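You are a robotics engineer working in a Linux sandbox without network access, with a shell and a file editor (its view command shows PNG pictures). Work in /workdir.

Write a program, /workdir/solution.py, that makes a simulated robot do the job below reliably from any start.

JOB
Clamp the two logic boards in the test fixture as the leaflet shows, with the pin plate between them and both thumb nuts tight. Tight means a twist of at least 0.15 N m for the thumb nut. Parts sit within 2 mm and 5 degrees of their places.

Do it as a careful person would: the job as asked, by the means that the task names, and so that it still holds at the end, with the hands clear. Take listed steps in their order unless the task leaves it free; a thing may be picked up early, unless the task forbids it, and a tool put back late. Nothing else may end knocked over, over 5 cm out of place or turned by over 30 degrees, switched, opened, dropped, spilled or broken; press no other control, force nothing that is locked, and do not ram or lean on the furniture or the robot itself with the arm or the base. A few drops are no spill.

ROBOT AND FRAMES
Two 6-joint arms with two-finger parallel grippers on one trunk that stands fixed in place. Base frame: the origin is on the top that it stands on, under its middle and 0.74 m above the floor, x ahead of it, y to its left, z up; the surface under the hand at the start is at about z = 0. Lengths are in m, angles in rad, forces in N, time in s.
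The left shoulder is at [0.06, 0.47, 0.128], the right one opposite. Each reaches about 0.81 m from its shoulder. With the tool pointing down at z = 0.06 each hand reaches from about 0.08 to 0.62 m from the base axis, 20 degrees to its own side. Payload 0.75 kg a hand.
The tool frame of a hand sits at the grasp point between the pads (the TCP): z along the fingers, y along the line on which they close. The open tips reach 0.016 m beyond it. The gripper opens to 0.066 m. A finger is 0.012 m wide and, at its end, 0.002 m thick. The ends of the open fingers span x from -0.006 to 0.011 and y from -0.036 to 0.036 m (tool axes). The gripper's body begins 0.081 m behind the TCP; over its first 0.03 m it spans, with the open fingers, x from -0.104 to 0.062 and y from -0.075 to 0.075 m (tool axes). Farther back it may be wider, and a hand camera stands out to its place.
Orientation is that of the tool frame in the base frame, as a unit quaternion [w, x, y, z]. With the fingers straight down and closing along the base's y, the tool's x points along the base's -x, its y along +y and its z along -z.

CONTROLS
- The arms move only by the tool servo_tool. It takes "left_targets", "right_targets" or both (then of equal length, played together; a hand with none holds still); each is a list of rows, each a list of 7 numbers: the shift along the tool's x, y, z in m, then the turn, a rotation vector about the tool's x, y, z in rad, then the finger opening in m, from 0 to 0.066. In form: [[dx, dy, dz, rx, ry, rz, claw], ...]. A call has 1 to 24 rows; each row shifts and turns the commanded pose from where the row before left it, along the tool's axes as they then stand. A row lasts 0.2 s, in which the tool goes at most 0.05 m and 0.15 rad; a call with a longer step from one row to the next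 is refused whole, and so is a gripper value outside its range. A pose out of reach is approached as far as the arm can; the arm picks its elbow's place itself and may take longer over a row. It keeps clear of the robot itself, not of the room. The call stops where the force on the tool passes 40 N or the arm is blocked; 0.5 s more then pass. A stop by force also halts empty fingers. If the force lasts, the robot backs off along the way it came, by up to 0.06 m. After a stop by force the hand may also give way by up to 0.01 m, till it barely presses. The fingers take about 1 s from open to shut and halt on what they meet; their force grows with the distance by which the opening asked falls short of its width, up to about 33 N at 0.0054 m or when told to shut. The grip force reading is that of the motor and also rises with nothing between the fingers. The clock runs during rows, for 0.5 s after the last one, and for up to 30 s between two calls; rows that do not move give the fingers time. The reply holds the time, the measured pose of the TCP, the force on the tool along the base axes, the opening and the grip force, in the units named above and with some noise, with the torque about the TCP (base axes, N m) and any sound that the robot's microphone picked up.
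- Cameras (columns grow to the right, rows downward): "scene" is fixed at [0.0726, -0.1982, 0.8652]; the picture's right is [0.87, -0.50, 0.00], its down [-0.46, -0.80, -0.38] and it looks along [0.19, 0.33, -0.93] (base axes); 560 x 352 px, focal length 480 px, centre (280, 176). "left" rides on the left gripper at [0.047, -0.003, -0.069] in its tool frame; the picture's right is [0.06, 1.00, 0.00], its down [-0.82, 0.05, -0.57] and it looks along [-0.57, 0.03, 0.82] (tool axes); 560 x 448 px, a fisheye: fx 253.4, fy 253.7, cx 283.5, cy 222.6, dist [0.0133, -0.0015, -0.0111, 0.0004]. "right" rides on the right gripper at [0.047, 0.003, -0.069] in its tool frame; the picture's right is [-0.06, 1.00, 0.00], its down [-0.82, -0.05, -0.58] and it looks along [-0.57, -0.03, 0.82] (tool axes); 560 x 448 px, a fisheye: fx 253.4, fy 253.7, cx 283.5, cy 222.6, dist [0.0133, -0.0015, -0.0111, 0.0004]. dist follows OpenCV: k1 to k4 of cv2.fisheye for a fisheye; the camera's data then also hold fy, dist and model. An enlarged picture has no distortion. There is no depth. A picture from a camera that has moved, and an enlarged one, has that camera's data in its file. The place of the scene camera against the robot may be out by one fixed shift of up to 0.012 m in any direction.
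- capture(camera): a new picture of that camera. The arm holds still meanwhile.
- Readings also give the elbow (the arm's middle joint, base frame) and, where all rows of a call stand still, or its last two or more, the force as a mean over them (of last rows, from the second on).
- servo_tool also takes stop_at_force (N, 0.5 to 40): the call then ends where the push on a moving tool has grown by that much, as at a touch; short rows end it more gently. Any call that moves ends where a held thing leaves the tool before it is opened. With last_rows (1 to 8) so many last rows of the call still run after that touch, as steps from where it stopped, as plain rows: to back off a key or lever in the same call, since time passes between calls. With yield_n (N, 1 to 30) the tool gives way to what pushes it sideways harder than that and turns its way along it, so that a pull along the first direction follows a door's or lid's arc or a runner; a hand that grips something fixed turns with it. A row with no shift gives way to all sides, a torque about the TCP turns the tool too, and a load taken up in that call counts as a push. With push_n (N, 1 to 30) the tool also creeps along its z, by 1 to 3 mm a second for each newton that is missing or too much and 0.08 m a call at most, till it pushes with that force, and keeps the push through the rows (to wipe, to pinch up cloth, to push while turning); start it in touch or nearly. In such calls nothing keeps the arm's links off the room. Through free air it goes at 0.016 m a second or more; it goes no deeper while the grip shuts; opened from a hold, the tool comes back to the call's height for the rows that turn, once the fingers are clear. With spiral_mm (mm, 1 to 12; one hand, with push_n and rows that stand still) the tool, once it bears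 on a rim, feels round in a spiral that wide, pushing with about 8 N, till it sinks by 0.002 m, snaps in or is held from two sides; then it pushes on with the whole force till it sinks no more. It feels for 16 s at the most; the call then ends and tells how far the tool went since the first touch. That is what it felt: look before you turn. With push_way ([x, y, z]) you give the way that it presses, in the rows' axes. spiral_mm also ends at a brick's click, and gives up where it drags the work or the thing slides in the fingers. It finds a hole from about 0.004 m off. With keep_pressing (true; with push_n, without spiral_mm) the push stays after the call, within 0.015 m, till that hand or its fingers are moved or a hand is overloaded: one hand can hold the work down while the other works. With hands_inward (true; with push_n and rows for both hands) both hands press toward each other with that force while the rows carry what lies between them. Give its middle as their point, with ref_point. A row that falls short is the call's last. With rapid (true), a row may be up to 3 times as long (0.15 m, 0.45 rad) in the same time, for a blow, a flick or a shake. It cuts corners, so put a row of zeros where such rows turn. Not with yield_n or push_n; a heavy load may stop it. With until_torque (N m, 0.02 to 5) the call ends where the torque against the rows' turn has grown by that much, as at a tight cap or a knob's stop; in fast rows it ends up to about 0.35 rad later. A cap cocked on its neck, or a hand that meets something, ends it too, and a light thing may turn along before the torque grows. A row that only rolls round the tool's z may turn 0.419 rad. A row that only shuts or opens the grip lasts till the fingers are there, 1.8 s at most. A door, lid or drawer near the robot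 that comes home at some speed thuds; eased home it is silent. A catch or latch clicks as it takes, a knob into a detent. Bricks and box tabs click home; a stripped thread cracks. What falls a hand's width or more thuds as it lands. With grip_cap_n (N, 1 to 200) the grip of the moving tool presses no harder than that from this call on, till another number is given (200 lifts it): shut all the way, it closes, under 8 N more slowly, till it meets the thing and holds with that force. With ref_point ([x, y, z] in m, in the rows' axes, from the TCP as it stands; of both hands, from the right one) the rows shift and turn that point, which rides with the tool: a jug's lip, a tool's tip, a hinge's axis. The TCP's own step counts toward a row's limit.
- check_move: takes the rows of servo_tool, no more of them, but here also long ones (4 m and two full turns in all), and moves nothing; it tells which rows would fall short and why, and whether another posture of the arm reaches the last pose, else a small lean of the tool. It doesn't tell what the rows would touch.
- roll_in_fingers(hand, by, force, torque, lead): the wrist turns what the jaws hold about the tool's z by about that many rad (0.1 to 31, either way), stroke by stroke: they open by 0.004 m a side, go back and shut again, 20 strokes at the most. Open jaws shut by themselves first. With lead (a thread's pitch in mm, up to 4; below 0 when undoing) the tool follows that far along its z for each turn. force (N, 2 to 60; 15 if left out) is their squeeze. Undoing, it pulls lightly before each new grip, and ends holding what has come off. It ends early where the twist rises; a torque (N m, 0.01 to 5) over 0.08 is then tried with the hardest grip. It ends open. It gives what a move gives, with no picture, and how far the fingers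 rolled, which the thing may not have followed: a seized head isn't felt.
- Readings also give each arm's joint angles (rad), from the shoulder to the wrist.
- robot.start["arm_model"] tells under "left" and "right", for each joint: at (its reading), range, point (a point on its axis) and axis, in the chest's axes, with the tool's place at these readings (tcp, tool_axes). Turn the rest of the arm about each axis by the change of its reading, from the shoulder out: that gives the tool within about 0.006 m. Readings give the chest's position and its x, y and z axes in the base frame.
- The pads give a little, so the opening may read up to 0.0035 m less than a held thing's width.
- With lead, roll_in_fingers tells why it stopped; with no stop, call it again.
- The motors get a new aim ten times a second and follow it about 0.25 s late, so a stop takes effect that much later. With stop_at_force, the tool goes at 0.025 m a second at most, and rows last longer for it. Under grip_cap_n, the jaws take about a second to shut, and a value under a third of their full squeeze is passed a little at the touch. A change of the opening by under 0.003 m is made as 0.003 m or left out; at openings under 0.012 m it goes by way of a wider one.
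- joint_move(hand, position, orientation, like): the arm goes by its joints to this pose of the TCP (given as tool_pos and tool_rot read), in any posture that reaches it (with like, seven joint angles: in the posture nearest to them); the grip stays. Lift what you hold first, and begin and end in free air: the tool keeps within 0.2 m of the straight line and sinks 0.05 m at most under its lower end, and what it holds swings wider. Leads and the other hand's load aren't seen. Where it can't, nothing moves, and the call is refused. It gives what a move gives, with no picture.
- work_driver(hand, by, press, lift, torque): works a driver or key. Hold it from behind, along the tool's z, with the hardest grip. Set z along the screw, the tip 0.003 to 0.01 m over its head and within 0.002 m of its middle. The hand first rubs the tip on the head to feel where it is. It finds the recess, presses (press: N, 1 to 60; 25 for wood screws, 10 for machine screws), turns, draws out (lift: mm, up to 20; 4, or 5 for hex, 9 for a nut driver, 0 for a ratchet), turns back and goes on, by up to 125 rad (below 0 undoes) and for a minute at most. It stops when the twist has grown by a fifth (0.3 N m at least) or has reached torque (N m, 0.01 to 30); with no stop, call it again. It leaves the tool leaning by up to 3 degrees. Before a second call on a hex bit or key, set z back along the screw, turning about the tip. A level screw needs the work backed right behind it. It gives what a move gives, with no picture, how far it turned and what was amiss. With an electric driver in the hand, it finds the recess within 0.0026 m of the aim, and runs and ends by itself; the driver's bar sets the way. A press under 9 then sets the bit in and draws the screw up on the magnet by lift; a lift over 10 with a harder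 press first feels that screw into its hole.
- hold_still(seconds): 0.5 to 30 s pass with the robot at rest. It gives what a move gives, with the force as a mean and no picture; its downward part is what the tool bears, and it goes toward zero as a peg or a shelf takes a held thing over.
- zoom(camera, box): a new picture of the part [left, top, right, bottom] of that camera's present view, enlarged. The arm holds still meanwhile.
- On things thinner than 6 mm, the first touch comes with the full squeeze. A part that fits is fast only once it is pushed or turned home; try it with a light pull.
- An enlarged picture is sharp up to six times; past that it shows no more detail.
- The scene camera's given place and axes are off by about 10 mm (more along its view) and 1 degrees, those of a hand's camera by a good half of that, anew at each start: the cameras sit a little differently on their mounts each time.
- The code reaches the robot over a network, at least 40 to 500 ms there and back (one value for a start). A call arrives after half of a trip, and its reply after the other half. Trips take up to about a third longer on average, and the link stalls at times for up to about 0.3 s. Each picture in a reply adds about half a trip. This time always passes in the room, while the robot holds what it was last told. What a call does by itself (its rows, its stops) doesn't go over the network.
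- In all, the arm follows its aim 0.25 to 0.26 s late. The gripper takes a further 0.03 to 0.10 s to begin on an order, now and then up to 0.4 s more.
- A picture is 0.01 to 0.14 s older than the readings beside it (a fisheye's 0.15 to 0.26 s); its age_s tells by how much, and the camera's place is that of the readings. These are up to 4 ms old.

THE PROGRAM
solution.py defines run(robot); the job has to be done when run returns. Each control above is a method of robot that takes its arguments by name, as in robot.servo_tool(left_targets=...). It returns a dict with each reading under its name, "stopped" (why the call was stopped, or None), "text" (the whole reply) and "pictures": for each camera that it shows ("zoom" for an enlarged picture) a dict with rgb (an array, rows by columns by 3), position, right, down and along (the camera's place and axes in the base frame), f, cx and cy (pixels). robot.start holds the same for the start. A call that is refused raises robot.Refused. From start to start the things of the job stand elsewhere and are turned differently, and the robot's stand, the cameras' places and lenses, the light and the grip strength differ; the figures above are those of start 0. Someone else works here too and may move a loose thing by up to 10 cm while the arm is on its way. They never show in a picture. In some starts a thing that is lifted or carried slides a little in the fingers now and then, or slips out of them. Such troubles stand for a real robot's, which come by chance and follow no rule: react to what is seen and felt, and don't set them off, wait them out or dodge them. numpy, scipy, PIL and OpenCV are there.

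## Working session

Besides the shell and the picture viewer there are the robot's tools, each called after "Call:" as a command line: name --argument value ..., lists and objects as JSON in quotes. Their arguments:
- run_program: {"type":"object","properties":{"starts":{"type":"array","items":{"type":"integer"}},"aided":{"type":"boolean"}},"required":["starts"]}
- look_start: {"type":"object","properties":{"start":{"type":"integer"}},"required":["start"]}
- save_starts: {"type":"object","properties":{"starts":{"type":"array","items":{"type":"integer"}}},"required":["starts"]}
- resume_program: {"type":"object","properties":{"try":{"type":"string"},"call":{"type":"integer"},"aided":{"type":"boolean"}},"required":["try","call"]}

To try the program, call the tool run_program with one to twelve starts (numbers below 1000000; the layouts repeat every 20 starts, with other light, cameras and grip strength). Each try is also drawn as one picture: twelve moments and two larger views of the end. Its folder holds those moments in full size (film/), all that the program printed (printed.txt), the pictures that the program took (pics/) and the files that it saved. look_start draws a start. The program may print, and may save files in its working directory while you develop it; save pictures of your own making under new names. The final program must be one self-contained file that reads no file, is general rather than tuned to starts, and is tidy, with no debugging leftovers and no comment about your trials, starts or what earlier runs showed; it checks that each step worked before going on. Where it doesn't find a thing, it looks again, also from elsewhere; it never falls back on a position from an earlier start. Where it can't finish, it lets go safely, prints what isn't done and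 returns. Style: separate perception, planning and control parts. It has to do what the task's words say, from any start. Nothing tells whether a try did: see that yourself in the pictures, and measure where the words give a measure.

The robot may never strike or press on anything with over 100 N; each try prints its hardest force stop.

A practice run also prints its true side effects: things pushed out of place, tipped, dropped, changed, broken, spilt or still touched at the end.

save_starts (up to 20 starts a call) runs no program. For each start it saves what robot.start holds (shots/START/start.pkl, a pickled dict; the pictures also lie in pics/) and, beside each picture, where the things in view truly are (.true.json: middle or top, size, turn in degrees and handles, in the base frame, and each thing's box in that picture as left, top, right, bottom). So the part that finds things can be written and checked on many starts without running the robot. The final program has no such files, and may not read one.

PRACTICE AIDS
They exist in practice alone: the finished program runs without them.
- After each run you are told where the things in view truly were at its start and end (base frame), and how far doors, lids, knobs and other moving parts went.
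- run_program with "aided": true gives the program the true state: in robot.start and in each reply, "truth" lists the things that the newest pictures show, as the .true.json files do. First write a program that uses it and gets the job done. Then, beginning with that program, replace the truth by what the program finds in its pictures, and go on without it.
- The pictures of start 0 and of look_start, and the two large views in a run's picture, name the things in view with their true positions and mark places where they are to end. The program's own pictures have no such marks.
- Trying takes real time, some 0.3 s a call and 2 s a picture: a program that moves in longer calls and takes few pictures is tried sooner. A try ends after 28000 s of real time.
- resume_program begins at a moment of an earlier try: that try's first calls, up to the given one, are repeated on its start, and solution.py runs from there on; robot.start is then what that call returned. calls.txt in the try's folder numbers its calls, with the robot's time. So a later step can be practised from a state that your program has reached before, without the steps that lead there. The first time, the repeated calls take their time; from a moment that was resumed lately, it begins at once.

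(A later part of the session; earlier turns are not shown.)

View /workdir/pics/a.png

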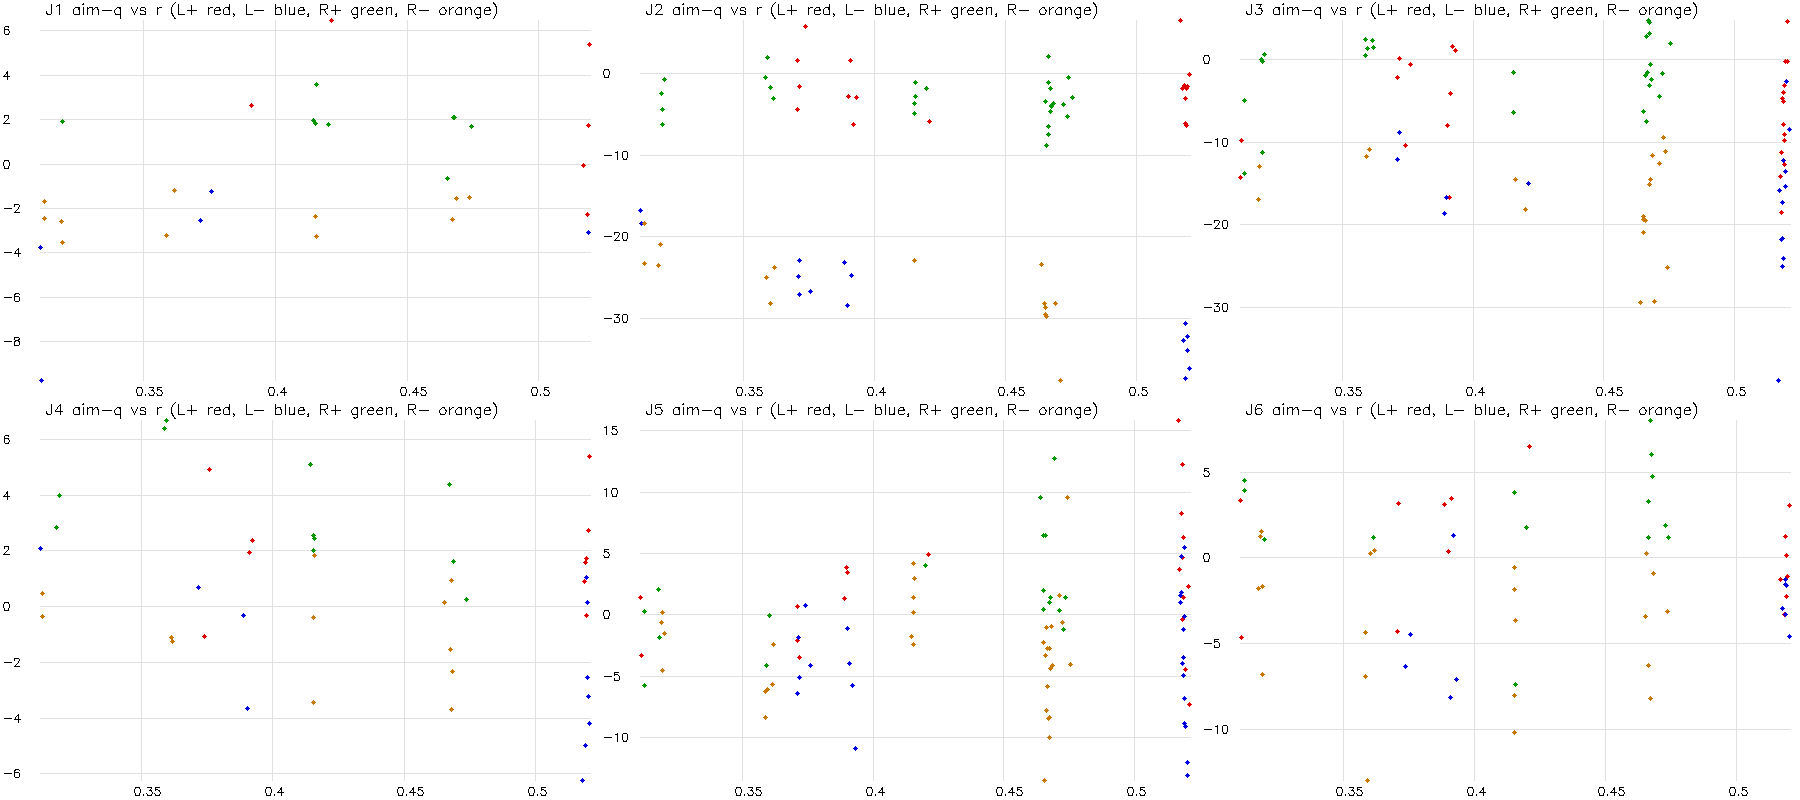

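```bash
cd /workdir; ls; ls src dev runs; wc -l src/*.py; cat src/00_head.py src/10_perception.py
```

```text
dev
pics
runs
shots
solution.py
src
start0
dev:
a7.py
a7b.py
a7c.py
a8.py
ba0.py
ba1.py
ba2.py
ba3.py
ba4.py
ba5.py
ba6.py
bands.py
base.py
build.sh
core.py
debug.py
e1.pkl
exp1.py
exp2.py
exp3.py
exp4.py
f0.pkl
fixposes.pkl
fixposes2.pkl
kin.py
kinematics.py
lib.py
mont.py
partposes.pkl
plot.py
show.py
t1.py
t2.py
tr.sh

runs:
002_start1
003_start0
004_start0
005_start1
006_start1
006_start3
007_start1
007_start3
008_start1
009_start1
010_start1
011_start1
012_start1
013_start1

src:
00_head.py
10_perception.py
20_planning.py
30_control.py
40_job.py
   75 src/00_head.py
  490 src/10_perception.py
  128 src/20_planning.py
  141 src/30_control.py
  192 src/40_job.py
 1026 total
"""Clamps two logic boards and the pin plate in the test fixture and tightens both thumb nuts.

The file has five parts: geometry, perception, planning, control and the job itself.
Poses are 4 x 4 matrices. A thing's own frame lies in the middle of its underside, x along
its length (ports at -x) and z up. Lengths are in m unless multiplied by MM.
"""
from dataclasses import dataclass
from itertools import product

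import cv2
import numpy as np
from scipy.spatial.transform import Rotation

MM = 1e-3
DEG = np.pi / 180


# ======================================================================================
# Geometry
# ======================================================================================

def rotation(vector):
    return Rotation.from_rotvec(vector).as_matrix()


def rotation_vector(matrix):
    return Rotation.from_matrix(matrix).as_rotvec()


def pose(turn=np.eye(3), place=(0, 0, 0)):
    result = np.eye(4)
    result[:3, :3], result[:3, 3] = turn, place
    return result


def flat(x=0.0, y=0.0, z=0.0, yaw=0.0):
    """A level pose."""
    return pose(rotation([0, 0, yaw]), (x, y, z))


def inverse(frame):
    return pose(frame[:3, :3].T, -frame[:3, :3].T @ frame[:3, 3])


def transform(frame, points):
    return np.asarray(points) @ frame[:3, :3].T + frame[:3, 3]


def nudge(step):
    """The pose made of a shift and a rotation vector."""
    return pose(rotation(step[3:]), step[:3])


def difference(start, end):
    """The shift and rotation vector that lead from one pose to another, in the first one's axes."""
    change = inverse(start) @ end
    return np.r_[change[:3, 3], rotation_vector(change[:3, :3])]


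def yaw_of(frame):
    return np.arctan2(frame[1, 0], frame[0, 0])


def tilt_of(frame):
    return np.arccos(np.clip(frame[2, 2], -1, 1))


def levelled(frame):
    return flat(*frame[:3, 3], yaw_of(frame))


def wrap(angle, period=2 * np.pi):
    return (angle + period / 2) % period - period / 2


# ======================================================================================
# Perception: pictures, and fitting the edges of a known shape to them
# ======================================================================================

GREY = np.ones(3) / 3
TINTS = {'green': (-0.6, 1.0, -0.4), 'blue': (-0.7, -0.3, 1.0), 'beige': (0.7, 0.3, -1.0),
         'red': (1.0, -0.8, -0.2), 'brass': (0.25, 0.7, -0.85)}


def colour_gain(rgb):
    """Gains that make the picture's many grey things grey and their middle brightness 110."""
    pixels = rgb[::3, ::3].reshape(-1, 3).astype(float)
    pixels = pixels[(pixels.min(1) > 45) & (pixels.max(1) < 235)]
    return np.median(pixels.mean(1)[:, None] / pixels, 0) * 110 / np.median(pixels)


def sample(image, pixels):
    pixels = np.clip(pixels, -1e4, 1e4).astype(np.float32)
    return cv2.remap(image, pixels[..., 0], pixels[..., 1], cv2.INTER_CUBIC,
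                     borderMode=cv2.BORDER_REPLICATE)


class View:
    """One picture with its lens."""

    def __init__(self, picture, gain):
        self.rgb = (picture['rgb'] * gain).astype(np.float32)
        self.size = np.array(self.rgb.shape[1::-1])
        self.focal = np.array([picture['f'], picture.get('fy', picture['f'])])
        self.centre = np.array([picture['cx'], picture['cy']]) - 0.5
        self.fisheye = picture['dist'] if picture.get('model') == 'fisheye' else None
        axes = np.column_stack([picture['right'], picture['down'], picture['along']])
        self.given = pose(Rotation.from_matrix(axes).as_matrix(), picture['position'])
        self.hidden = np.zeros(self.rgb.shape[:2], np.uint8)
        self._channels = {}

    def project(self, points):
        if self.fisheye is None:
            return points[..., :2] / np.maximum(points[..., 2:], 1e-4) * self.focal + self.centre
        radius = np.hypot(points[..., 0], points[..., 1]) + 1e-12
        angle = np.arctan2(radius, points[..., 2])
        bent = angle * (1 + sum(k * angle ** (2 * i + 2) for i, k in enumerate(self.fisheye)))
        return points[..., :2] * (bent / radius)[..., None] * self.focal + self.centre

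    def box_round(self, points):
        """The square within the picture that comes nearest to holding these points."""
        pixels = np.clip(self.project(points), 0, self.size)
        low, high = pixels.min(0), pixels.max(0)
        half = np.clip((high - low).max() / 2, 40, self.size.min() / 2)
        middle = np.clip((low + high) / 2, half, self.size - half)
        return [int(value) for value in (*(middle - half), *(middle + half))]

    def channel(self, weights):
        key = tuple(weights)
        if key not in self._channels:
            self._channels[key] = cv2.GaussianBlur(self.rgb @ np.float32(weights), (0, 0), 0.8)
        return self._channels[key]

    def hide(self, points):
        """Marks what lies behind the convex hull of these points (camera frame) as not seen."""
        pixels = np.clip(self.project(points), -3000, 3000).astype(np.int32)
        cv2.fillConvexPoly(self.hidden, cv2.convexHull(pixels), 1)

    def shows(self, pixels, behind_things=False):
        inside = ((pixels > 3) & (pixels < self.size - 4)).all(-1)
        if self.fisheye is not None:
            inside &= np.linalg.norm((pixels - self.centre) / self.focal, axis=-1) < 1.06
        if behind_things:
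            return inside
        column, row = np.moveaxis(np.clip(pixels, 0, self.size - 1).astype(int), -1, 0)
        return inside & (self.hidden[row, column] == 0)

    def unwarp(self, image, plane, xs, ys):
        """The image laid onto the z = 0 plane of a frame (rows along y), and where that is seen."""
        x, y = np.meshgrid(xs, ys)
        pixels = self.project(transform(plane, np.dstack([x, y, 0 * x])))
        return sample(image, pixels), self.shows(pixels)


# An edge is an array of samples, each a point, the edge's direction there and its outward
# direction. Shapes are drawn in mm.

def line(start, end, outward, count):
    start, end = np.array(start, float), np.array(end, float)
    share = ((np.arange(count) + 0.5) / count)[:, None]
    along = (end - start) / np.linalg.norm(end - start)
    return np.stack([start + share * (end - start), np.tile(along, (count, 1)),
                     np.tile(outward, (count, 1))], 1)


def rectangle(x0, x1, half, z, spacing=2.0):
    nx, ny = (max(3, int(length / spacing)) for length in (x1 - x0, 2 * half))
    return np.vstack([line((x0 + 1, y, z), (x1 - 1, y, z), (0, np.sign(y), 0), nx) for y in (-half, half)]
                     + [line((x, 1 - half, z), (x, half - 1, z), (side, 0, 0), ny)
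                        for x, side in ((x0, -1), (x1, 1))])


def circle(x, y, z, radius, count=16):
    angle = np.arange(count) * 2 * np.pi / count
    outward = np.column_stack([np.cos(angle), np.sin(angle), 0 * angle])
    return np.stack([(x, y, z) + radius * outward, outward[:, [1, 0, 2]] * (-1, 1, 0), outward], 1)


def flanks(x, y, z0, z1, radius, eye, count):
    """The two outlines of an upright cylinder."""
    towards = eye[:2] - (x, y)
    middle = np.arctan2(towards[1], towards[0])
    spread = np.arccos(min(radius / np.hypot(*towards), 1))
    sides = [np.array([np.cos(a), np.sin(a), 0]) for a in (middle - spread, middle + spread)]
    return np.vstack([line((x, y, z0) + radius * s, (x, y, z1) + radius * s, s, count) for s in sides])


def faces(edge, eye):
    """Which samples have their outward side turned to the eye."""
    return ((eye - edge[:, 0]) * edge[:, 2]).sum(1) > 0


def outline(edge, eye, foot):
    """The outline of an upright wall: its foot where it faces the eye, else its top."""
    edge = edge.copy()
    edge[faces(edge, eye), 0, 2] = foot
    return edge


def inner_rim(edge, eye):
    """The part of a hole's rim behind which the hole's wall is not seen."""
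    return edge[faces(edge, eye)]


@dataclass
class Matches:
    """Model points, the pixels where they were found and the direction in which that counts."""
    points: np.ndarray
    pixels: np.ndarray
    normals: np.ndarray
    sought: int

    @staticmethod
    def join(groups):
        groups = [Matches(np.zeros((0, 3)), np.zeros((0, 2)), np.zeros((0, 2)), 0)] + list(groups)
        return Matches(*(np.vstack([getattr(g, name) for g in groups])
                         for name in ('points', 'pixels', 'normals')), sum(g.sought for g in groups))

    def residuals(self, view, frame):
        return ((view.project(transform(frame, self.points)) - self.pixels) * self.normals).sum(1)


def match_edge(view, frame, edge, weights, sign, reach):
    """Looks across each sample for a step in a colour channel (sign 1: it falls outward, 0: any)."""
    points = edge[:, 0] * MM
    pixels = view.project(transform(frame, points))
    seen = view.shows(pixels)
    if not seen.any():
        return Matches.join([])
    edge, points, pixels = edge[seen], points[seen], pixels[seen]
    along, outward = (view.project(transform(frame, points + 1e-4 * edge[:, k])) - pixels for k in (1, 2))
    along /= np.linalg.norm(along, axis=1)[:, None] + 1e-12
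    normals = along[:, ::-1] * (1, -1)
    normals *= np.where((normals * outward).sum(1) < 0, -1, 1)[:, None]
    offsets = np.arange(-reach - 1, reach + 1.01, 0.5)
    across = pixels[:, None] + offsets[:, None] * normals[:, None]
    profile = sum(sample(view.channel(weights), across + k * along[:, None]) for k in (-1, 0, 1)) / 3
    step = profile[:, :-2] - profile[:, 2:]
    step, offsets = (step * sign if sign else np.abs(step)), offsets[1:-1]
    best = 1 + np.argmax((step * (1 - 0.4 * (offsets / reach) ** 2))[:, 1:-1], 1)
    before, peak, after = (step[np.arange(len(best)), best + k] for k in (-1, 0, 1))
    shift = 0.25 * (before - after) / np.minimum(before - 2 * peak + after, -1e-6)
    found = (peak > 2.5) & (np.abs(shift) < 0.75)
    pixels = pixels + normals * (offsets[best] + shift)[:, None]
    return Matches(points[found], pixels[found], normals[found], len(points))


def spread(shift, tilt, yaw=5 * DEG):
    """How far a pose may be out along and about its three axes."""
    return np.array([shift, shift, shift, tilt, tilt, yaw])


def solve_pose(view, frame, matches, tolerance, prior, slack):
    """The pose that best explains the matches, held loosely to a prior one."""
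    for _ in range(4):
        residuals = matches.residuals(view, frame)
        jacobian = np.column_stack([(matches.residuals(view, frame @ nudge(1e-6 * axis)) - residuals) / 1e-6
                                    for axis in np.eye(6)])
        pull, step = difference(frame, prior), np.zeros(6)
        for _ in range(4):
            weight = 1 / (1 + ((residuals + jacobian @ step) / tolerance) ** 2) ** 2 / tolerance ** 2
            step = np.linalg.solve((jacobian.T * weight) @ jacobian + np.diag(slack ** -2.0),
                                   pull / slack ** 2 - jacobian.T @ (weight * residuals))
        frame = frame @ nudge(step)
    return frame


@dataclass
class Fit:
    frame: np.ndarray       # the thing in the camera's frame
    support: int            # samples that lie on an edge
    share: float            # their share of those in view


def fit_shape(view, shape, guess, reach, slack=(20 * MM, 8 * DEG), rough=0.0, landmarks=None):
    """Pulls a shape onto a picture, from a guess that may be `reach` out.

    shape(eye) lists (edge, channel weights, sign). `rough` is how uneven the true edges are.
    """
    frame, slack = guess, spread(*slack)
    scale = view.focal[0] / max(guess[2, 3], 0.04)
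    finest = max(2.5, 3 * rough * scale)
    reaches = [max(reach * scale, finest)]
    while reaches[-1] > finest:
        reaches.append(max(finest, 0.6 * reaches[-1]))
    for pixels in reaches + [finest]:
        eye = inverse(frame)[:3, 3] / MM
        groups = [match_edge(view, frame, *group, np.ceil(pixels)) for group in shape(eye)]
        matches = Matches.join(groups + ([landmarks] if landmarks else []))
        frame = solve_pose(view, frame, matches, 0.3 * pixels, guess, slack)
    support = int((np.abs(matches.residuals(view, frame)) < 0.4 * finest).sum())
    return Fit(frame, support, support / max(matches.sought, 1))


# --------------------------------------------------------------------------------------
# The fingers, which tell where a hand's camera really sits
# --------------------------------------------------------------------------------------

TIP_REACH = 15.1 * MM       # from the TCP to the fingers' ends
TIP_MIDDLE = 3.9 * MM       # the middle of their ends along the tool's x


def finger_corners(opening, side):
    """Front and back corner of a finger's end, and points up its outer and its back edge (mm)."""
    corners = np.array([(8.85, 0, 15.0), (-0.97, 0, 15.1), (8.85, 2.2, 15.0),
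                        (12.8, 10.06, -4), (-13.7, 3.55, -20)])
    return (corners + (0, opening / MM / 2, 0)) * (1, side, 1)


def finger_edges(opening):
    edges = []
    for side in (-1, 1):
        front, back, outer, up_outer, up_back = finger_corners(opening, side)
        for start, end, outward in ((front, back, (0, -side, 0)), (outer, up_outer, (1, 0, 1)),
                                    (back, up_back, (0, -side, 0))):
            edges.append(line(start + 0.1 * (end - start), end + 0.1 * (start - end), outward, 18))
    return np.vstack(edges)


def find_tool(view, guess, opening):
    """The tool's frame as its own camera sees it, from the outline of the fingers."""
    edges = finger_edges(opening)
    view.hidden[:] = 0
    brightness = np.log(np.maximum(view.channel(GREY), 0) + 15)
    grid = np.arange(-14, 14.1)
    shifts = np.stack(np.meshgrid(grid, grid, 1.5 * grid), -1).reshape(-1, 1, 3)
    outside, inside = (sample(brightness, view.project(transform(
        guess, (edges[::3, 0] + k * edges[::3, 2] + shifts) * MM))) for k in (0.7, -0.7))
    best = shifts[np.argmax(np.clip(outside - inside, -0.2, 0.4).sum(1)), 0]
    return fit_shape(view, lambda eye: [(edges, GREY, -1)], guess @ pose(place=best * MM),
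                     1.5 * MM, slack=(5 * MM, 0.25 * DEG, 0.25 * DEG))


def hide_fingers(view, tool, opening):
    for side in (-1, 1):
        front, back, outer, up_outer, up_back = finger_corners(opening - 2 * MM, side)
        corners = [front + (1, 0, 1), back, outer + (1, 0, 1), up_back, 2 * up_back - back,
                   outer + 2.6 * (up_outer - outer) + (1, 0, 0), up_back + (0, side * 60, -20)]
        view.hide(transform(tool, np.array(corners) * MM))


# --------------------------------------------------------------------------------------
# The loose parts
# --------------------------------------------------------------------------------------

PINS = ((-27, -8), (27, 3))
STUD_X = 52


def board_shape(tint, shields):
    colour = np.array(TINTS[tint])

    def shape(eye):
        holes = np.vstack([inner_rim(circle(x, y, 2.2, 1.85, 20), eye) for x, y in PINS])
        return [(outline(rectangle(-34, 34, 15, 2.4), eye, 0.4), colour + 0.25 * GREY, 1),
                (np.vstack([rectangle(*span, 11, 3.55) for span in shields]), 0.6 * GREY - colour, 1),
                (holes, colour + 0.25 * GREY, -1)]
    return shape


def plate_shape(eye):
    colour = np.array(TINTS['beige']) + 0.3 * GREY
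    return [(outline(rectangle(-38, 38, 19, 5.9), eye, 0.2), colour, 1),
            (rectangle(-37, -34, 9, 6.1, 1.0), GREY, -1),
            (np.vstack([circle(x, y, 5.9, 1.83) for x, y in PINS]), colour, -1)]


def bar_shape(eye):
    colour = np.array(TINTS['red'])
    cuts = [circle(x, 0, 7.9, 3.6, 24) for x in (-STUD_X, STUD_X)]
    cuts += [line((x + side * 2.7, -8, 7.9), (x + side * 2.7, 8, 7.9), (side, 0, 0), 10)
             for x in (-27, 27) for side in (-1, 1)]
    return [(outline(rectangle(-64, 64, 16, 7.9), eye, 0.2), colour, 1),
            (inner_rim(np.vstack(cuts), eye), colour, -1)]


def nut_shape(eye):
    top, low = circle(0, 0, 15.05, 12.65, 96), circle(0, 0, 4.8, 12.65, 96)
    rim = np.vstack([top[~faces(top, eye)], low[faces(low, eye)]])
    if np.hypot(*eye[:2]) > 0.25 * eye[2]:
        rim = np.vstack([rim, flanks(0, 0, 6, 14, 12.93, eye, 12)])
    return [(rim, TINTS['brass'], 1), (circle(0, 0, 16, 3.32, 48), (0.5, 0.5, 0), -1)]


@dataclass(frozen=True)
class Part:
    name: str
    tint: str
    shape: object
    size: tuple             # length, width and height
    turns: int              # in how many ways round it looks the same; 0 for a round thing
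    seat: float             # height of its underside in the fixture
    guide_top: float        # height of the tips of the pins or studs that take it
    grip_height: float      # height of the fingers' ends over its underside
    rough: float = 0.0


PIN_TOP, STUD_TOP, DECK, BAR_TOP = 46.8 * MM, 57.6 * MM, 20.35 * MM, 49.6 * MM
GREEN = Part('green logic board', 'green', board_shape('green', ((-20, -2), (2, 20))),
             (68 * MM, 30 * MM, 3.6 * MM), 1, 28.0 * MM, PIN_TOP, -3.0 * MM)
PLATE = Part('pin plate', 'beige', plate_shape,
             (76 * MM, 38 * MM, 6 * MM), 1, 31.8 * MM, PIN_TOP, -3.0 * MM)
BLUE = Part('blue logic board', 'blue', board_shape('blue', ((-20, 8), (11, 20))),
            (68 * MM, 30 * MM, 3.6 * MM), 1, 37.8 * MM, PIN_TOP, -2.0 * MM)
BAR = Part('pressure bar', 'red', bar_shape,
           (128 * MM, 32 * MM, 8 * MM), 2, 41.6 * MM, STUD_TOP, -1.5 * MM)
NUT = Part('thumb nut', 'brass', nut_shape,
           (26 * MM, 26 * MM, 16 * MM), 0, BAR_TOP, STUD_TOP, 3.0 * MM, rough=0.3 * MM)
BLOCK = Part("fixture's block", 'beige', None, (62 * MM, 24 * MM, 28 * MM), 2, 0, 0, 0)


def box_corners(part, margin=0.0):
    length, width, height = part.size
    return np.array([(x * (length / 2 + margin), y * (width / 2 + margin), z)
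                     for x in (-1, 1) for y in (-1, 1) for z in (0, height)])


def colour_mask(rgb, tint):
    red, green, blue = np.moveaxis(np.maximum(rgb, 1), -1, 0)
    if tint == 'green':
        return (green > 1.2 * red) & (green > 1.1 * blue) & (green - red > 12)
    if tint == 'blue':
        return (blue > 1.22 * red) & (blue > 1.12 * green) & (blue - red > 18)
    if tint == 'red':
        return (red > 1.5 * green) & (green < 1.35 * blue) & (red - green > 25)
    yellow = (red < 1.55 * green) & (red > 0.93 * green)
    if tint == 'brass':
        return yellow & (green > 1.65 * blue) & (green - blue > 18)
    return yellow & (green > 1.1 * blue) & (green < 1.8 * blue) & (green > 85) & (red - blue > 25)


def spot(view, ground, part, extent):
    """Level poses, in the frame `ground`, of the patches that have the part's colour and size."""
    length, width, height = part.size
    cell = 1.0 * MM
    xs, ys = (np.arange(low, high, cell) for low, high in extent)
    rgb, seen = view.unwarp(view.rgb, ground @ flat(z=0.8 * height), xs, ys)
    mask = (colour_mask(rgb, part.tint) & seen).astype(np.uint8)
    if part.tint in ('green', 'blue', 'brass'):
        glare = (rgb.min(2) > 1.55 * np.median(rgb[seen])) & seen if seen.any() else seen
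        mask |= glare & (cv2.dilate(mask, np.ones((13, 13))) > 0)
    mask = cv2.morphologyEx(mask, cv2.MORPH_CLOSE, np.ones((7, 7) if part.tint in ('green', 'blue') else (3, 3)))
    found = []
    for contour in cv2.findContours(mask, cv2.RETR_EXTERNAL, cv2.CHAIN_APPROX_SIMPLE)[0]:
        (column, row), sides, angle = cv2.minAreaRect(contour)
        long, short = (max(sides) + 1) * cell, (min(sides) + 1) * cell
        misfit = max(abs(np.log(long / length)), abs(np.log(short / width)))
        if misfit < 0.45:
            yaw = wrap((angle + 90 * (sides[0] < sides[1])) * DEG, np.pi)
            found.append((misfit, flat(xs[0] + column * cell, ys[0] + row * cell, 0, yaw)))
    return [frame for _, frame in sorted(found, key=lambda entry: entry[0])]


def fit_part(view, part, guess, reach, slack=(20 * MM, 8 * DEG), either_way=False):
    """Fits a part; with either_way, also turned end for end, and keeps the better fit."""
    guesses = [guess, guess @ flat(yaw=np.pi)] if either_way and part.turns == 1 else [guess]
    return max((fit_shape(view, part.shape, g, reach, slack, part.rough) for g in guesses),
               key=lambda fit: fit.share)


# --------------------------------------------------------------------------------------
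# The fixture
# --------------------------------------------------------------------------------------

def block_shape(eye):
    return [(outline(rectangle(-31.05, 31.05, 12.1, 27.85), eye, 20.2), TINTS['beige'], 1)]


def fixture_shape(covered):
    """The fixture's edges that stay in sight with these parts on it."""
    def shape(eye):
        screws = [(x, y) for x in (-58, 58) for y in (-32, 32)]
        groups = [(np.vstack([circle(x, y, 20.4, 2.24, 12) for x, y in screws]), GREY, 1),
                  (np.vstack([circle(x, y, 20.7, 0.8, 6) for x, y in screws]), GREY, -1)]
        if not covered:
            groups += block_shape(eye)
        if BAR not in covered:
            groups.append((np.vstack([circle(x, 0, 41.6, 7.03, 32) for x in (-STUD_X, STUD_X)]), GREY, 0))
        if NUT not in covered:
            groups.append((np.vstack([circle(x, 0, 57.6, 2.02, 10) for x in (-STUD_X, STUD_X)]), GREY, 0))
        return groups
    return shape


class Lettering:
    """The lettering on the fixture's deck, learnt from one picture and found again in others."""
    CELL = 0.2 * MM
    XS, YS = np.arange(-50, 50, 0.2) * MM, np.arange(-42, 42, 0.2) * MM
    HALF = (25, 18)

    def __init__(self, view, frame):
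        image, seen = self._deck(view, frame)
        self.patches = []
        for y, span in ((-29, 30), (27, 15)):
            for x in range(-span, span + 1, 5):
                column, row = np.searchsorted(self.XS, x * MM), np.searchsorted(self.YS, y * MM)
                window = self._window(column, row, 0)
                if seen[window].all() and image[window].std() > 6:
                    self.patches.append((column, row, image[window]))

    @classmethod
    def _deck(cls, view, frame):
        return view.unwarp(view.channel(GREY), frame @ flat(z=DECK), cls.XS, cls.YS)

    @classmethod
    def _window(cls, column, row, margin):
        wide, high = cls.HALF[0] + margin, cls.HALF[1] + margin
        return slice(row - high, row + high + 1), slice(column - wide, column + wide + 1)

    @classmethod
    def reads_forward(cls, view, frame):
        """Whether the longer line lies at -y, as it does when the frame is the right way round."""
        image, _ = cls._deck(view, frame)
        ends = (np.abs(cls.XS) > 22 * MM) & (np.abs(cls.XS) < 33 * MM)
        near, far = (np.median(image[np.abs(cls.YS - y) < 2 * MM][:, ends].std(1)) for y in (-29 * MM, 29 * MM))
        return near > far

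    def match(self, view, frame, reach):
        image, seen = self._deck(view, frame)
        margin = int(reach / self.CELL)
        points, targets, sought = [], [], 0
        for column, row, patch in self.patches:
            if not seen[self._window(column, row, 0)].all():
                continue
            sought += 1
            score = cv2.matchTemplate(image[self._window(column, row, margin)], patch, cv2.TM_CCOEFF_NORMED)
            j, i = np.unravel_index(np.argmax(score), score.shape)
            if score[j, i] < 0.7 or min(i, j) == 0 or max(i, j) == 2 * margin:
                continue
            shift = [k - margin + 0.5 * (a - c) / min(a - 2 * b + c, -1e-9)
                     for k, (a, b, c) in ((i, score[j, i - 1:i + 2]), (j, score[j - 1:j + 2, i]))]
            points.append((self.XS[column], self.YS[row], DECK))
            targets.append(np.add(points[-1], np.r_[shift, 0] * self.CELL))
        points, targets = np.reshape(points, (-1, 3)), np.reshape(targets, (-1, 3))
        pixels = view.project(transform(frame, targets))
        copies = 4
        return Matches(np.repeat(points, copies, 0), np.repeat(pixels, copies, 0),
                       np.tile(np.eye(2), (len(points) * copies // 2, 1)), sought * copies)


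def acquire_fixture(view, guess):
    """The bare fixture, from a rough pose that may be tilted and the wrong way round."""
    best = None
    for tilt in sorted(product((0, -3.5, 3.5, -7, 7), repeat=2), key=np.linalg.norm)[:21]:
        frame = guess @ flat(z=DECK) @ pose(rotation(np.r_[tilt, 0] * DEG)) @ flat(z=-DECK)
        frame = fit_shape(view, block_shape, frame, 5 * MM, (30 * MM, 0.4 * DEG)).frame
        fit = fit_shape(view, fixture_shape(()), frame, 2 * MM)
        if best is None or fit.share > best.share:
            best = fit
        if best.share > 0.85:
            break
    turn = 0 if Lettering.reads_forward(view, best.frame) else np.pi
    return fit_shape(view, fixture_shape(()), best.frame @ flat(yaw=turn), 1 * MM)


def track_fixture(view, lettering, guess, covered):
    """The fixture, from a pose that is right to some millimetres."""
    frame, slack = guess, spread(6 * MM, 1.5 * DEG)
    for reach, tolerances in ((9 * MM, (20, 6, 2)), (3 * MM, (3, 1))):
        letters = lettering.match(view, frame, reach)
        for tolerance in tolerances:
            frame = solve_pose(view, frame, letters, tolerance, guess, slack)
    return fit_shape(view, fixture_shape(covered), frame, 1.2 * MM, (6 * MM, 2 * DEG), landmarks=letters)
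```

```bash
cd /workdir; cat src/20_planning.py src/30_control.py
```

```text
# ======================================================================================
# Planning: kinematics, paths and grips
# ======================================================================================

class Trouble(Exception):
    """A step did not work out."""


def gap(start, end):
    """The shift and rotation vector that lead from one pose to another, in the base's axes."""
    return np.r_[end[:3, 3] - start[:3, 3], rotation_vector(end[:3, :3] @ start[:3, :3].T)]


class Chain:
    """An arm's kinematics, from the model in robot.start."""

    def __init__(self, start, side):
        model = start['arm_model'][side]
        self.used = [i for i, axis in enumerate(model['axis']) if any(axis)]
        chest = pose(Rotation.from_matrix(np.transpose(start['chest axes'])).as_matrix(), start['chest position'])
        self.points = transform(chest, np.array(model['point'])[self.used])
        self.axes = np.array(model['axis'])[self.used] @ chest[:3, :3].T
        self.axes /= np.linalg.norm(self.axes, axis=1)[:, None]
        self.home = np.array(model['at'])[self.used]
        self.limits = np.array(model['range'])[self.used]
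        self.tool = chest @ pose(Rotation.from_matrix(np.transpose(model['tool_axes'])).as_matrix(), model['tcp'])
        self.shoulder = self.points[1]

    def forward(self, joints):
        """The tool's pose and its Jacobian (base axes)."""
        frame, points, axes = np.eye(4), [], []
        turns = Rotation.from_rotvec(self.axes * (joints - self.home)[:, None]).as_matrix()
        for turn, point, axis in zip(turns, self.points, self.axes):
            points.append(transform(frame, point))
            axes.append(frame[:3, :3] @ axis)
            frame = frame @ pose(turn, point - turn @ point)
        frame = frame @ self.tool
        return frame, np.hstack([np.cross(axes, frame[:3, 3] - np.array(points)), axes]).T

    def follow(self, target, joints):
        """The joint angles near the given ones that reach a pose, or None."""
        for _ in range(30):
            frame, jacobian = self.forward(joints)
            error = gap(frame, target)
            if np.abs(error).max() < 1e-5:
                return joints
            step = np.linalg.solve(jacobian.T @ jacobian + 1e-6 * np.eye(6), jacobian.T @ error)
            joints = joints + step * min(1, 0.4 / np.abs(step).max())
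        return None

    def solve(self, target, margin=0.03):
        """The elbow-up joint angles that reach a pose and keep this far from their limits, or None."""
        seed = self.home.copy()
        swing = bearing(self.shoulder, target[:3, 3]) - bearing(self.shoulder, self.tool[:3, 3])
        seed[0] += wrap(swing) * self.axes[0, 2]
        seed[5] += wrap(yaw_of(target) - yaw_of(self.tool) - swing) * self.axes[5, 2]
        joints = self.follow(target, seed)
        if joints is None:
            return None
        joints[5] = wrap(joints[5])
        inside = (joints > self.limits[:, 0] + margin) & (joints < self.limits[:, 1] - margin)
        return joints if inside.all() else None

    def path(self, joints, target, stride):
        """Joint angles, row by row, that take the tool along a straight line and ease in and out."""
        end = self.solve(target)
        if end is None:
            raise Trouble('a pose is out of reach')
        start = self.forward(joints)[0]
        shift = target[:3, 3] - start[:3, 3]
        turn = max(np.abs(end - joints).max(), abs(end[0] - joints[0]) + abs(end[5] - joints[5]))
        count = int(max(np.linalg.norm(shift) / stride, turn / 0.085)) + 1
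        steps = []
        for time in np.arange(1, count + 1) / count:
            share = time * time * (3 - 2 * time)
            between = joints + share * (end - joints)
            steps.append(self.follow(pose(self.forward(between)[0][:3, :3], start[:3, 3] + share * shift), between))
            if steps[-1] is None:
                raise Trouble('a path leaves the reach of the arm')
        return steps


def bearing(start, end):
    return np.arctan2(end[1] - start[1], end[0] - start[0])


POINTING_DOWN = pose(np.diag([1.0, -1.0, -1.0]))


def grip_pose(part, yaw, pitch=0.0, height=None):
    """The tool's pose in the frame of a part that it holds. A round part lies on the wrist's axis."""
    tip = (TIP_MIDDLE if part.turns else 0, 0, TIP_REACH)
    return (flat(z=part.grip_height if height is None else height, yaw=yaw) @ POINTING_DOWN
            @ pose(rotation([0, pitch, 0])) @ pose(place=np.negative(tip)))


def raised(frame, height):
    return flat(z=height) @ frame


def upright(place, yaw=np.pi):
    """The tool pointing down at a place."""
    return flat(*place, yaw) @ POINTING_DOWN


def strain(chain, tools):
    """How awkward these tool poses are for an arm; infinite if one is out of reach."""
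    total = 0.0
    for tool in tools:
        joints = chain.solve(tool, margin=0.12)
        if joints is None:
            return np.inf
        total += 0.1 / joints[2] + 0.02 * joints[5] ** 2
    return total / len(tools)


def room(points, obstacles):
    """The least distance from these points to the footprints of (length, width, pose) things."""
    least = np.inf
    for length, width, frame in obstacles:
        outside = np.abs(transform(inverse(frame), points)[:, :2]) - (length / 2, width / 2)
        least = min(least, np.linalg.norm(np.maximum(outside, 0), axis=1).min())
    return least


def finger_footprint(tool, opening):
    return transform(tool, [(x, side * (opening / 2 + out), TIP_REACH)
                            for side in (-1, 1) for x, out in ((-7 * MM, 3 * MM), (12 * MM, 8 * MM))])
# ======================================================================================
# Control: one arm with its gripper and its camera
# ======================================================================================

FULL_OPENING = 0.066
MAX_ROWS = 24
TRAVEL_HEIGHT = 95 * MM     # of the TCP over the job board


class Arm:
    """Moves an arm by its readings, making up for the sag and the friction of its joints.

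    A joint only follows once its aim leads by `bias + play` or trails by `bias - play`.
    Both are learnt from where each move ends.
    """
    STICKING = np.array([0.8, 2.0, 1.5, 1.5, 1.5, 2.0]) * 1e-3

    def __init__(self, robot, side):
        self.robot, self.side = robot, side
        self.chain = Chain(robot.start, side)
        self.bias = np.array([0, -17, -7, 0, 0, 0]) * 1e-3
        self.play = np.array([2.5, 13, 8, 2.5, 3, 2.5]) * 1e-3
        self.opening = FULL_OPENING
        self._read(robot.start)
        self.command = self.reading

    def _read(self, reply):
        w, x, y, z = reply[self.side + '_tool_rot']
        self.reading = pose(Rotation.from_quat([x, y, z, w]).as_matrix(), reply[self.side + '_tool_pos'])
        angles = np.array(reply[self.side + '_joint angles'])[self.chain.used]
        joints = self.chain.follow(self.reading, angles)
        self.joints = angles if joints is None else joints
        self.width = reply[self.side + '_grip_width']
        self.reply = reply

    def _play(self, aims, **options):
        """Sends these commanded poses, a row for each."""
        for first in range(0, len(aims), MAX_ROWS):
            batch = aims[first:first + MAX_ROWS]
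            rows = [difference(a, b).tolist() + [self.opening] for a, b in zip([self.command] + batch, batch)]
            self._read(self.robot.servo_tool(**{self.side + '_targets': rows}, **options))
            self.command = batch[-1]
            if self.reply['stopped']:
                self.command = self.reading
                raise Trouble(f"the {self.side} arm stopped: {self.reply['stopped']}")

    def go(self, target, stride=25 * MM, learn=True):
        """One straight move to a pose."""
        steps = self.chain.path(self.joints, target, stride)
        ways = np.clip(np.diff([self.joints] + steps, axis=0) / self.STICKING, -1, 1)
        if len(steps) > 1:
            ways[0], ways[-1] = (np.clip(change / self.STICKING, -1, 1) for change in
                                 (steps[1] - self.joints, steps[-1] - ([self.joints] + steps)[-3]))
        self._play([self.chain.forward(joints + self.bias + way * self.play)[0]
                    for joints, way in zip([self.joints] + steps, [ways[0], *ways])])
        if learn:
            miss = np.clip(steps[-1] - self.joints, -0.012, 0.012)
            self.bias += 0.2 * miss
            self.play = np.clip(self.play + 0.2 * miss * ways[-1], 0, 0.025)

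    def set_opening(self, opening):
        self.opening = float(min(opening, FULL_OPENING))
        self._play([self.command] * 2)

    def jump(self, target):
        """Goes by the joints, after which the commanded pose is known exactly."""
        x, y, z, w = Rotation.from_matrix(target[:3, :3]).as_quat().tolist()
        self._read(self.robot.joint_move(hand=self.side, position=target[:3, 3].tolist(), orientation=[w, x, y, z]))
        self.command = self.reading if self.reply['stopped'] else target


class Hand(Arm):
    """An arm with its camera, and its own map of where things are.

    The tool truly leans a few degrees from its reading. The map's poses have that taken out.
    """

    def __init__(self, robot, side):
        super().__init__(robot, side)
        picture = robot.start['pictures'][side]
        self.gain = colour_gain(picture['rgb'])
        self.lens = View(picture, self.gain)
        self.mount = inverse(self.lens.given) @ self.reading      # the tool in the camera's frame
        self.lean = np.eye(3)
        self.fixture = None
        self.lettering = None

    @property
    def tool(self):
        return pose(self.lean @ self.reading[:3, :3], self.reading[:3, 3])

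    @property
    def camera(self):
        return self.tool @ inverse(self.mount)

    @property
    def ground(self):
        return 0.0 if self.fixture is None else self.fixture[2, 3]

    def as_read(self, tool):
        return pose(self.lean.T @ tool[:3, :3], tool[:3, 3])

    def look(self, points=None):
        """A picture, enlarged round these points of the map if there are any."""
        if points is None:
            picture = self.robot.capture(camera=self.side)['pictures'][self.side]
        else:
            box = self.lens.box_round(transform(inverse(self.camera), points))
            picture = self.robot.zoom(camera=self.side, box=box)['pictures']['zoom']
        view = View(picture, self.gain)
        hide_fingers(view, self.mount, self.width)
        return view

    def level_by(self, seen):
        """Takes the fixture, given in the camera's frame, as the measure of what is level."""
        up = (self.camera @ seen)[:3, 2]
        self.lean = rotation(np.cross(up, (0, 0, 1))) @ self.lean
        self.fixture = levelled(self.camera @ seen)

    def move(self, tool, **options):
        self.go(self.as_read(tool), **options)

    def travel(self, tool):
        """Goes to a pose over the top of everything on the bench."""
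        floor = self.ground + TRAVEL_HEIGHT
        if self.tool[2, 3] < floor - 6 * MM:
            self.move(raised(self.tool, floor - self.tool[2, 3]), stride=12 * MM)
        if tool[2, 3] < floor:
            self.move(raised(tool, floor - tool[2, 3]))
            self.move(tool, stride=12 * MM)
        else:
            self.move(tool)

    def settle(self, tool, sideways, upward, tries=8):
        """Goes to a nearby pose and corrects until it is reached this closely."""
        for _ in range(tries):
            self.move(tool, stride=8 * MM)
            miss = gap(self.tool, tool)
            if np.hypot(*miss[:2]) < sideways and abs(miss[2]) < upward:
                return True
        return False
```

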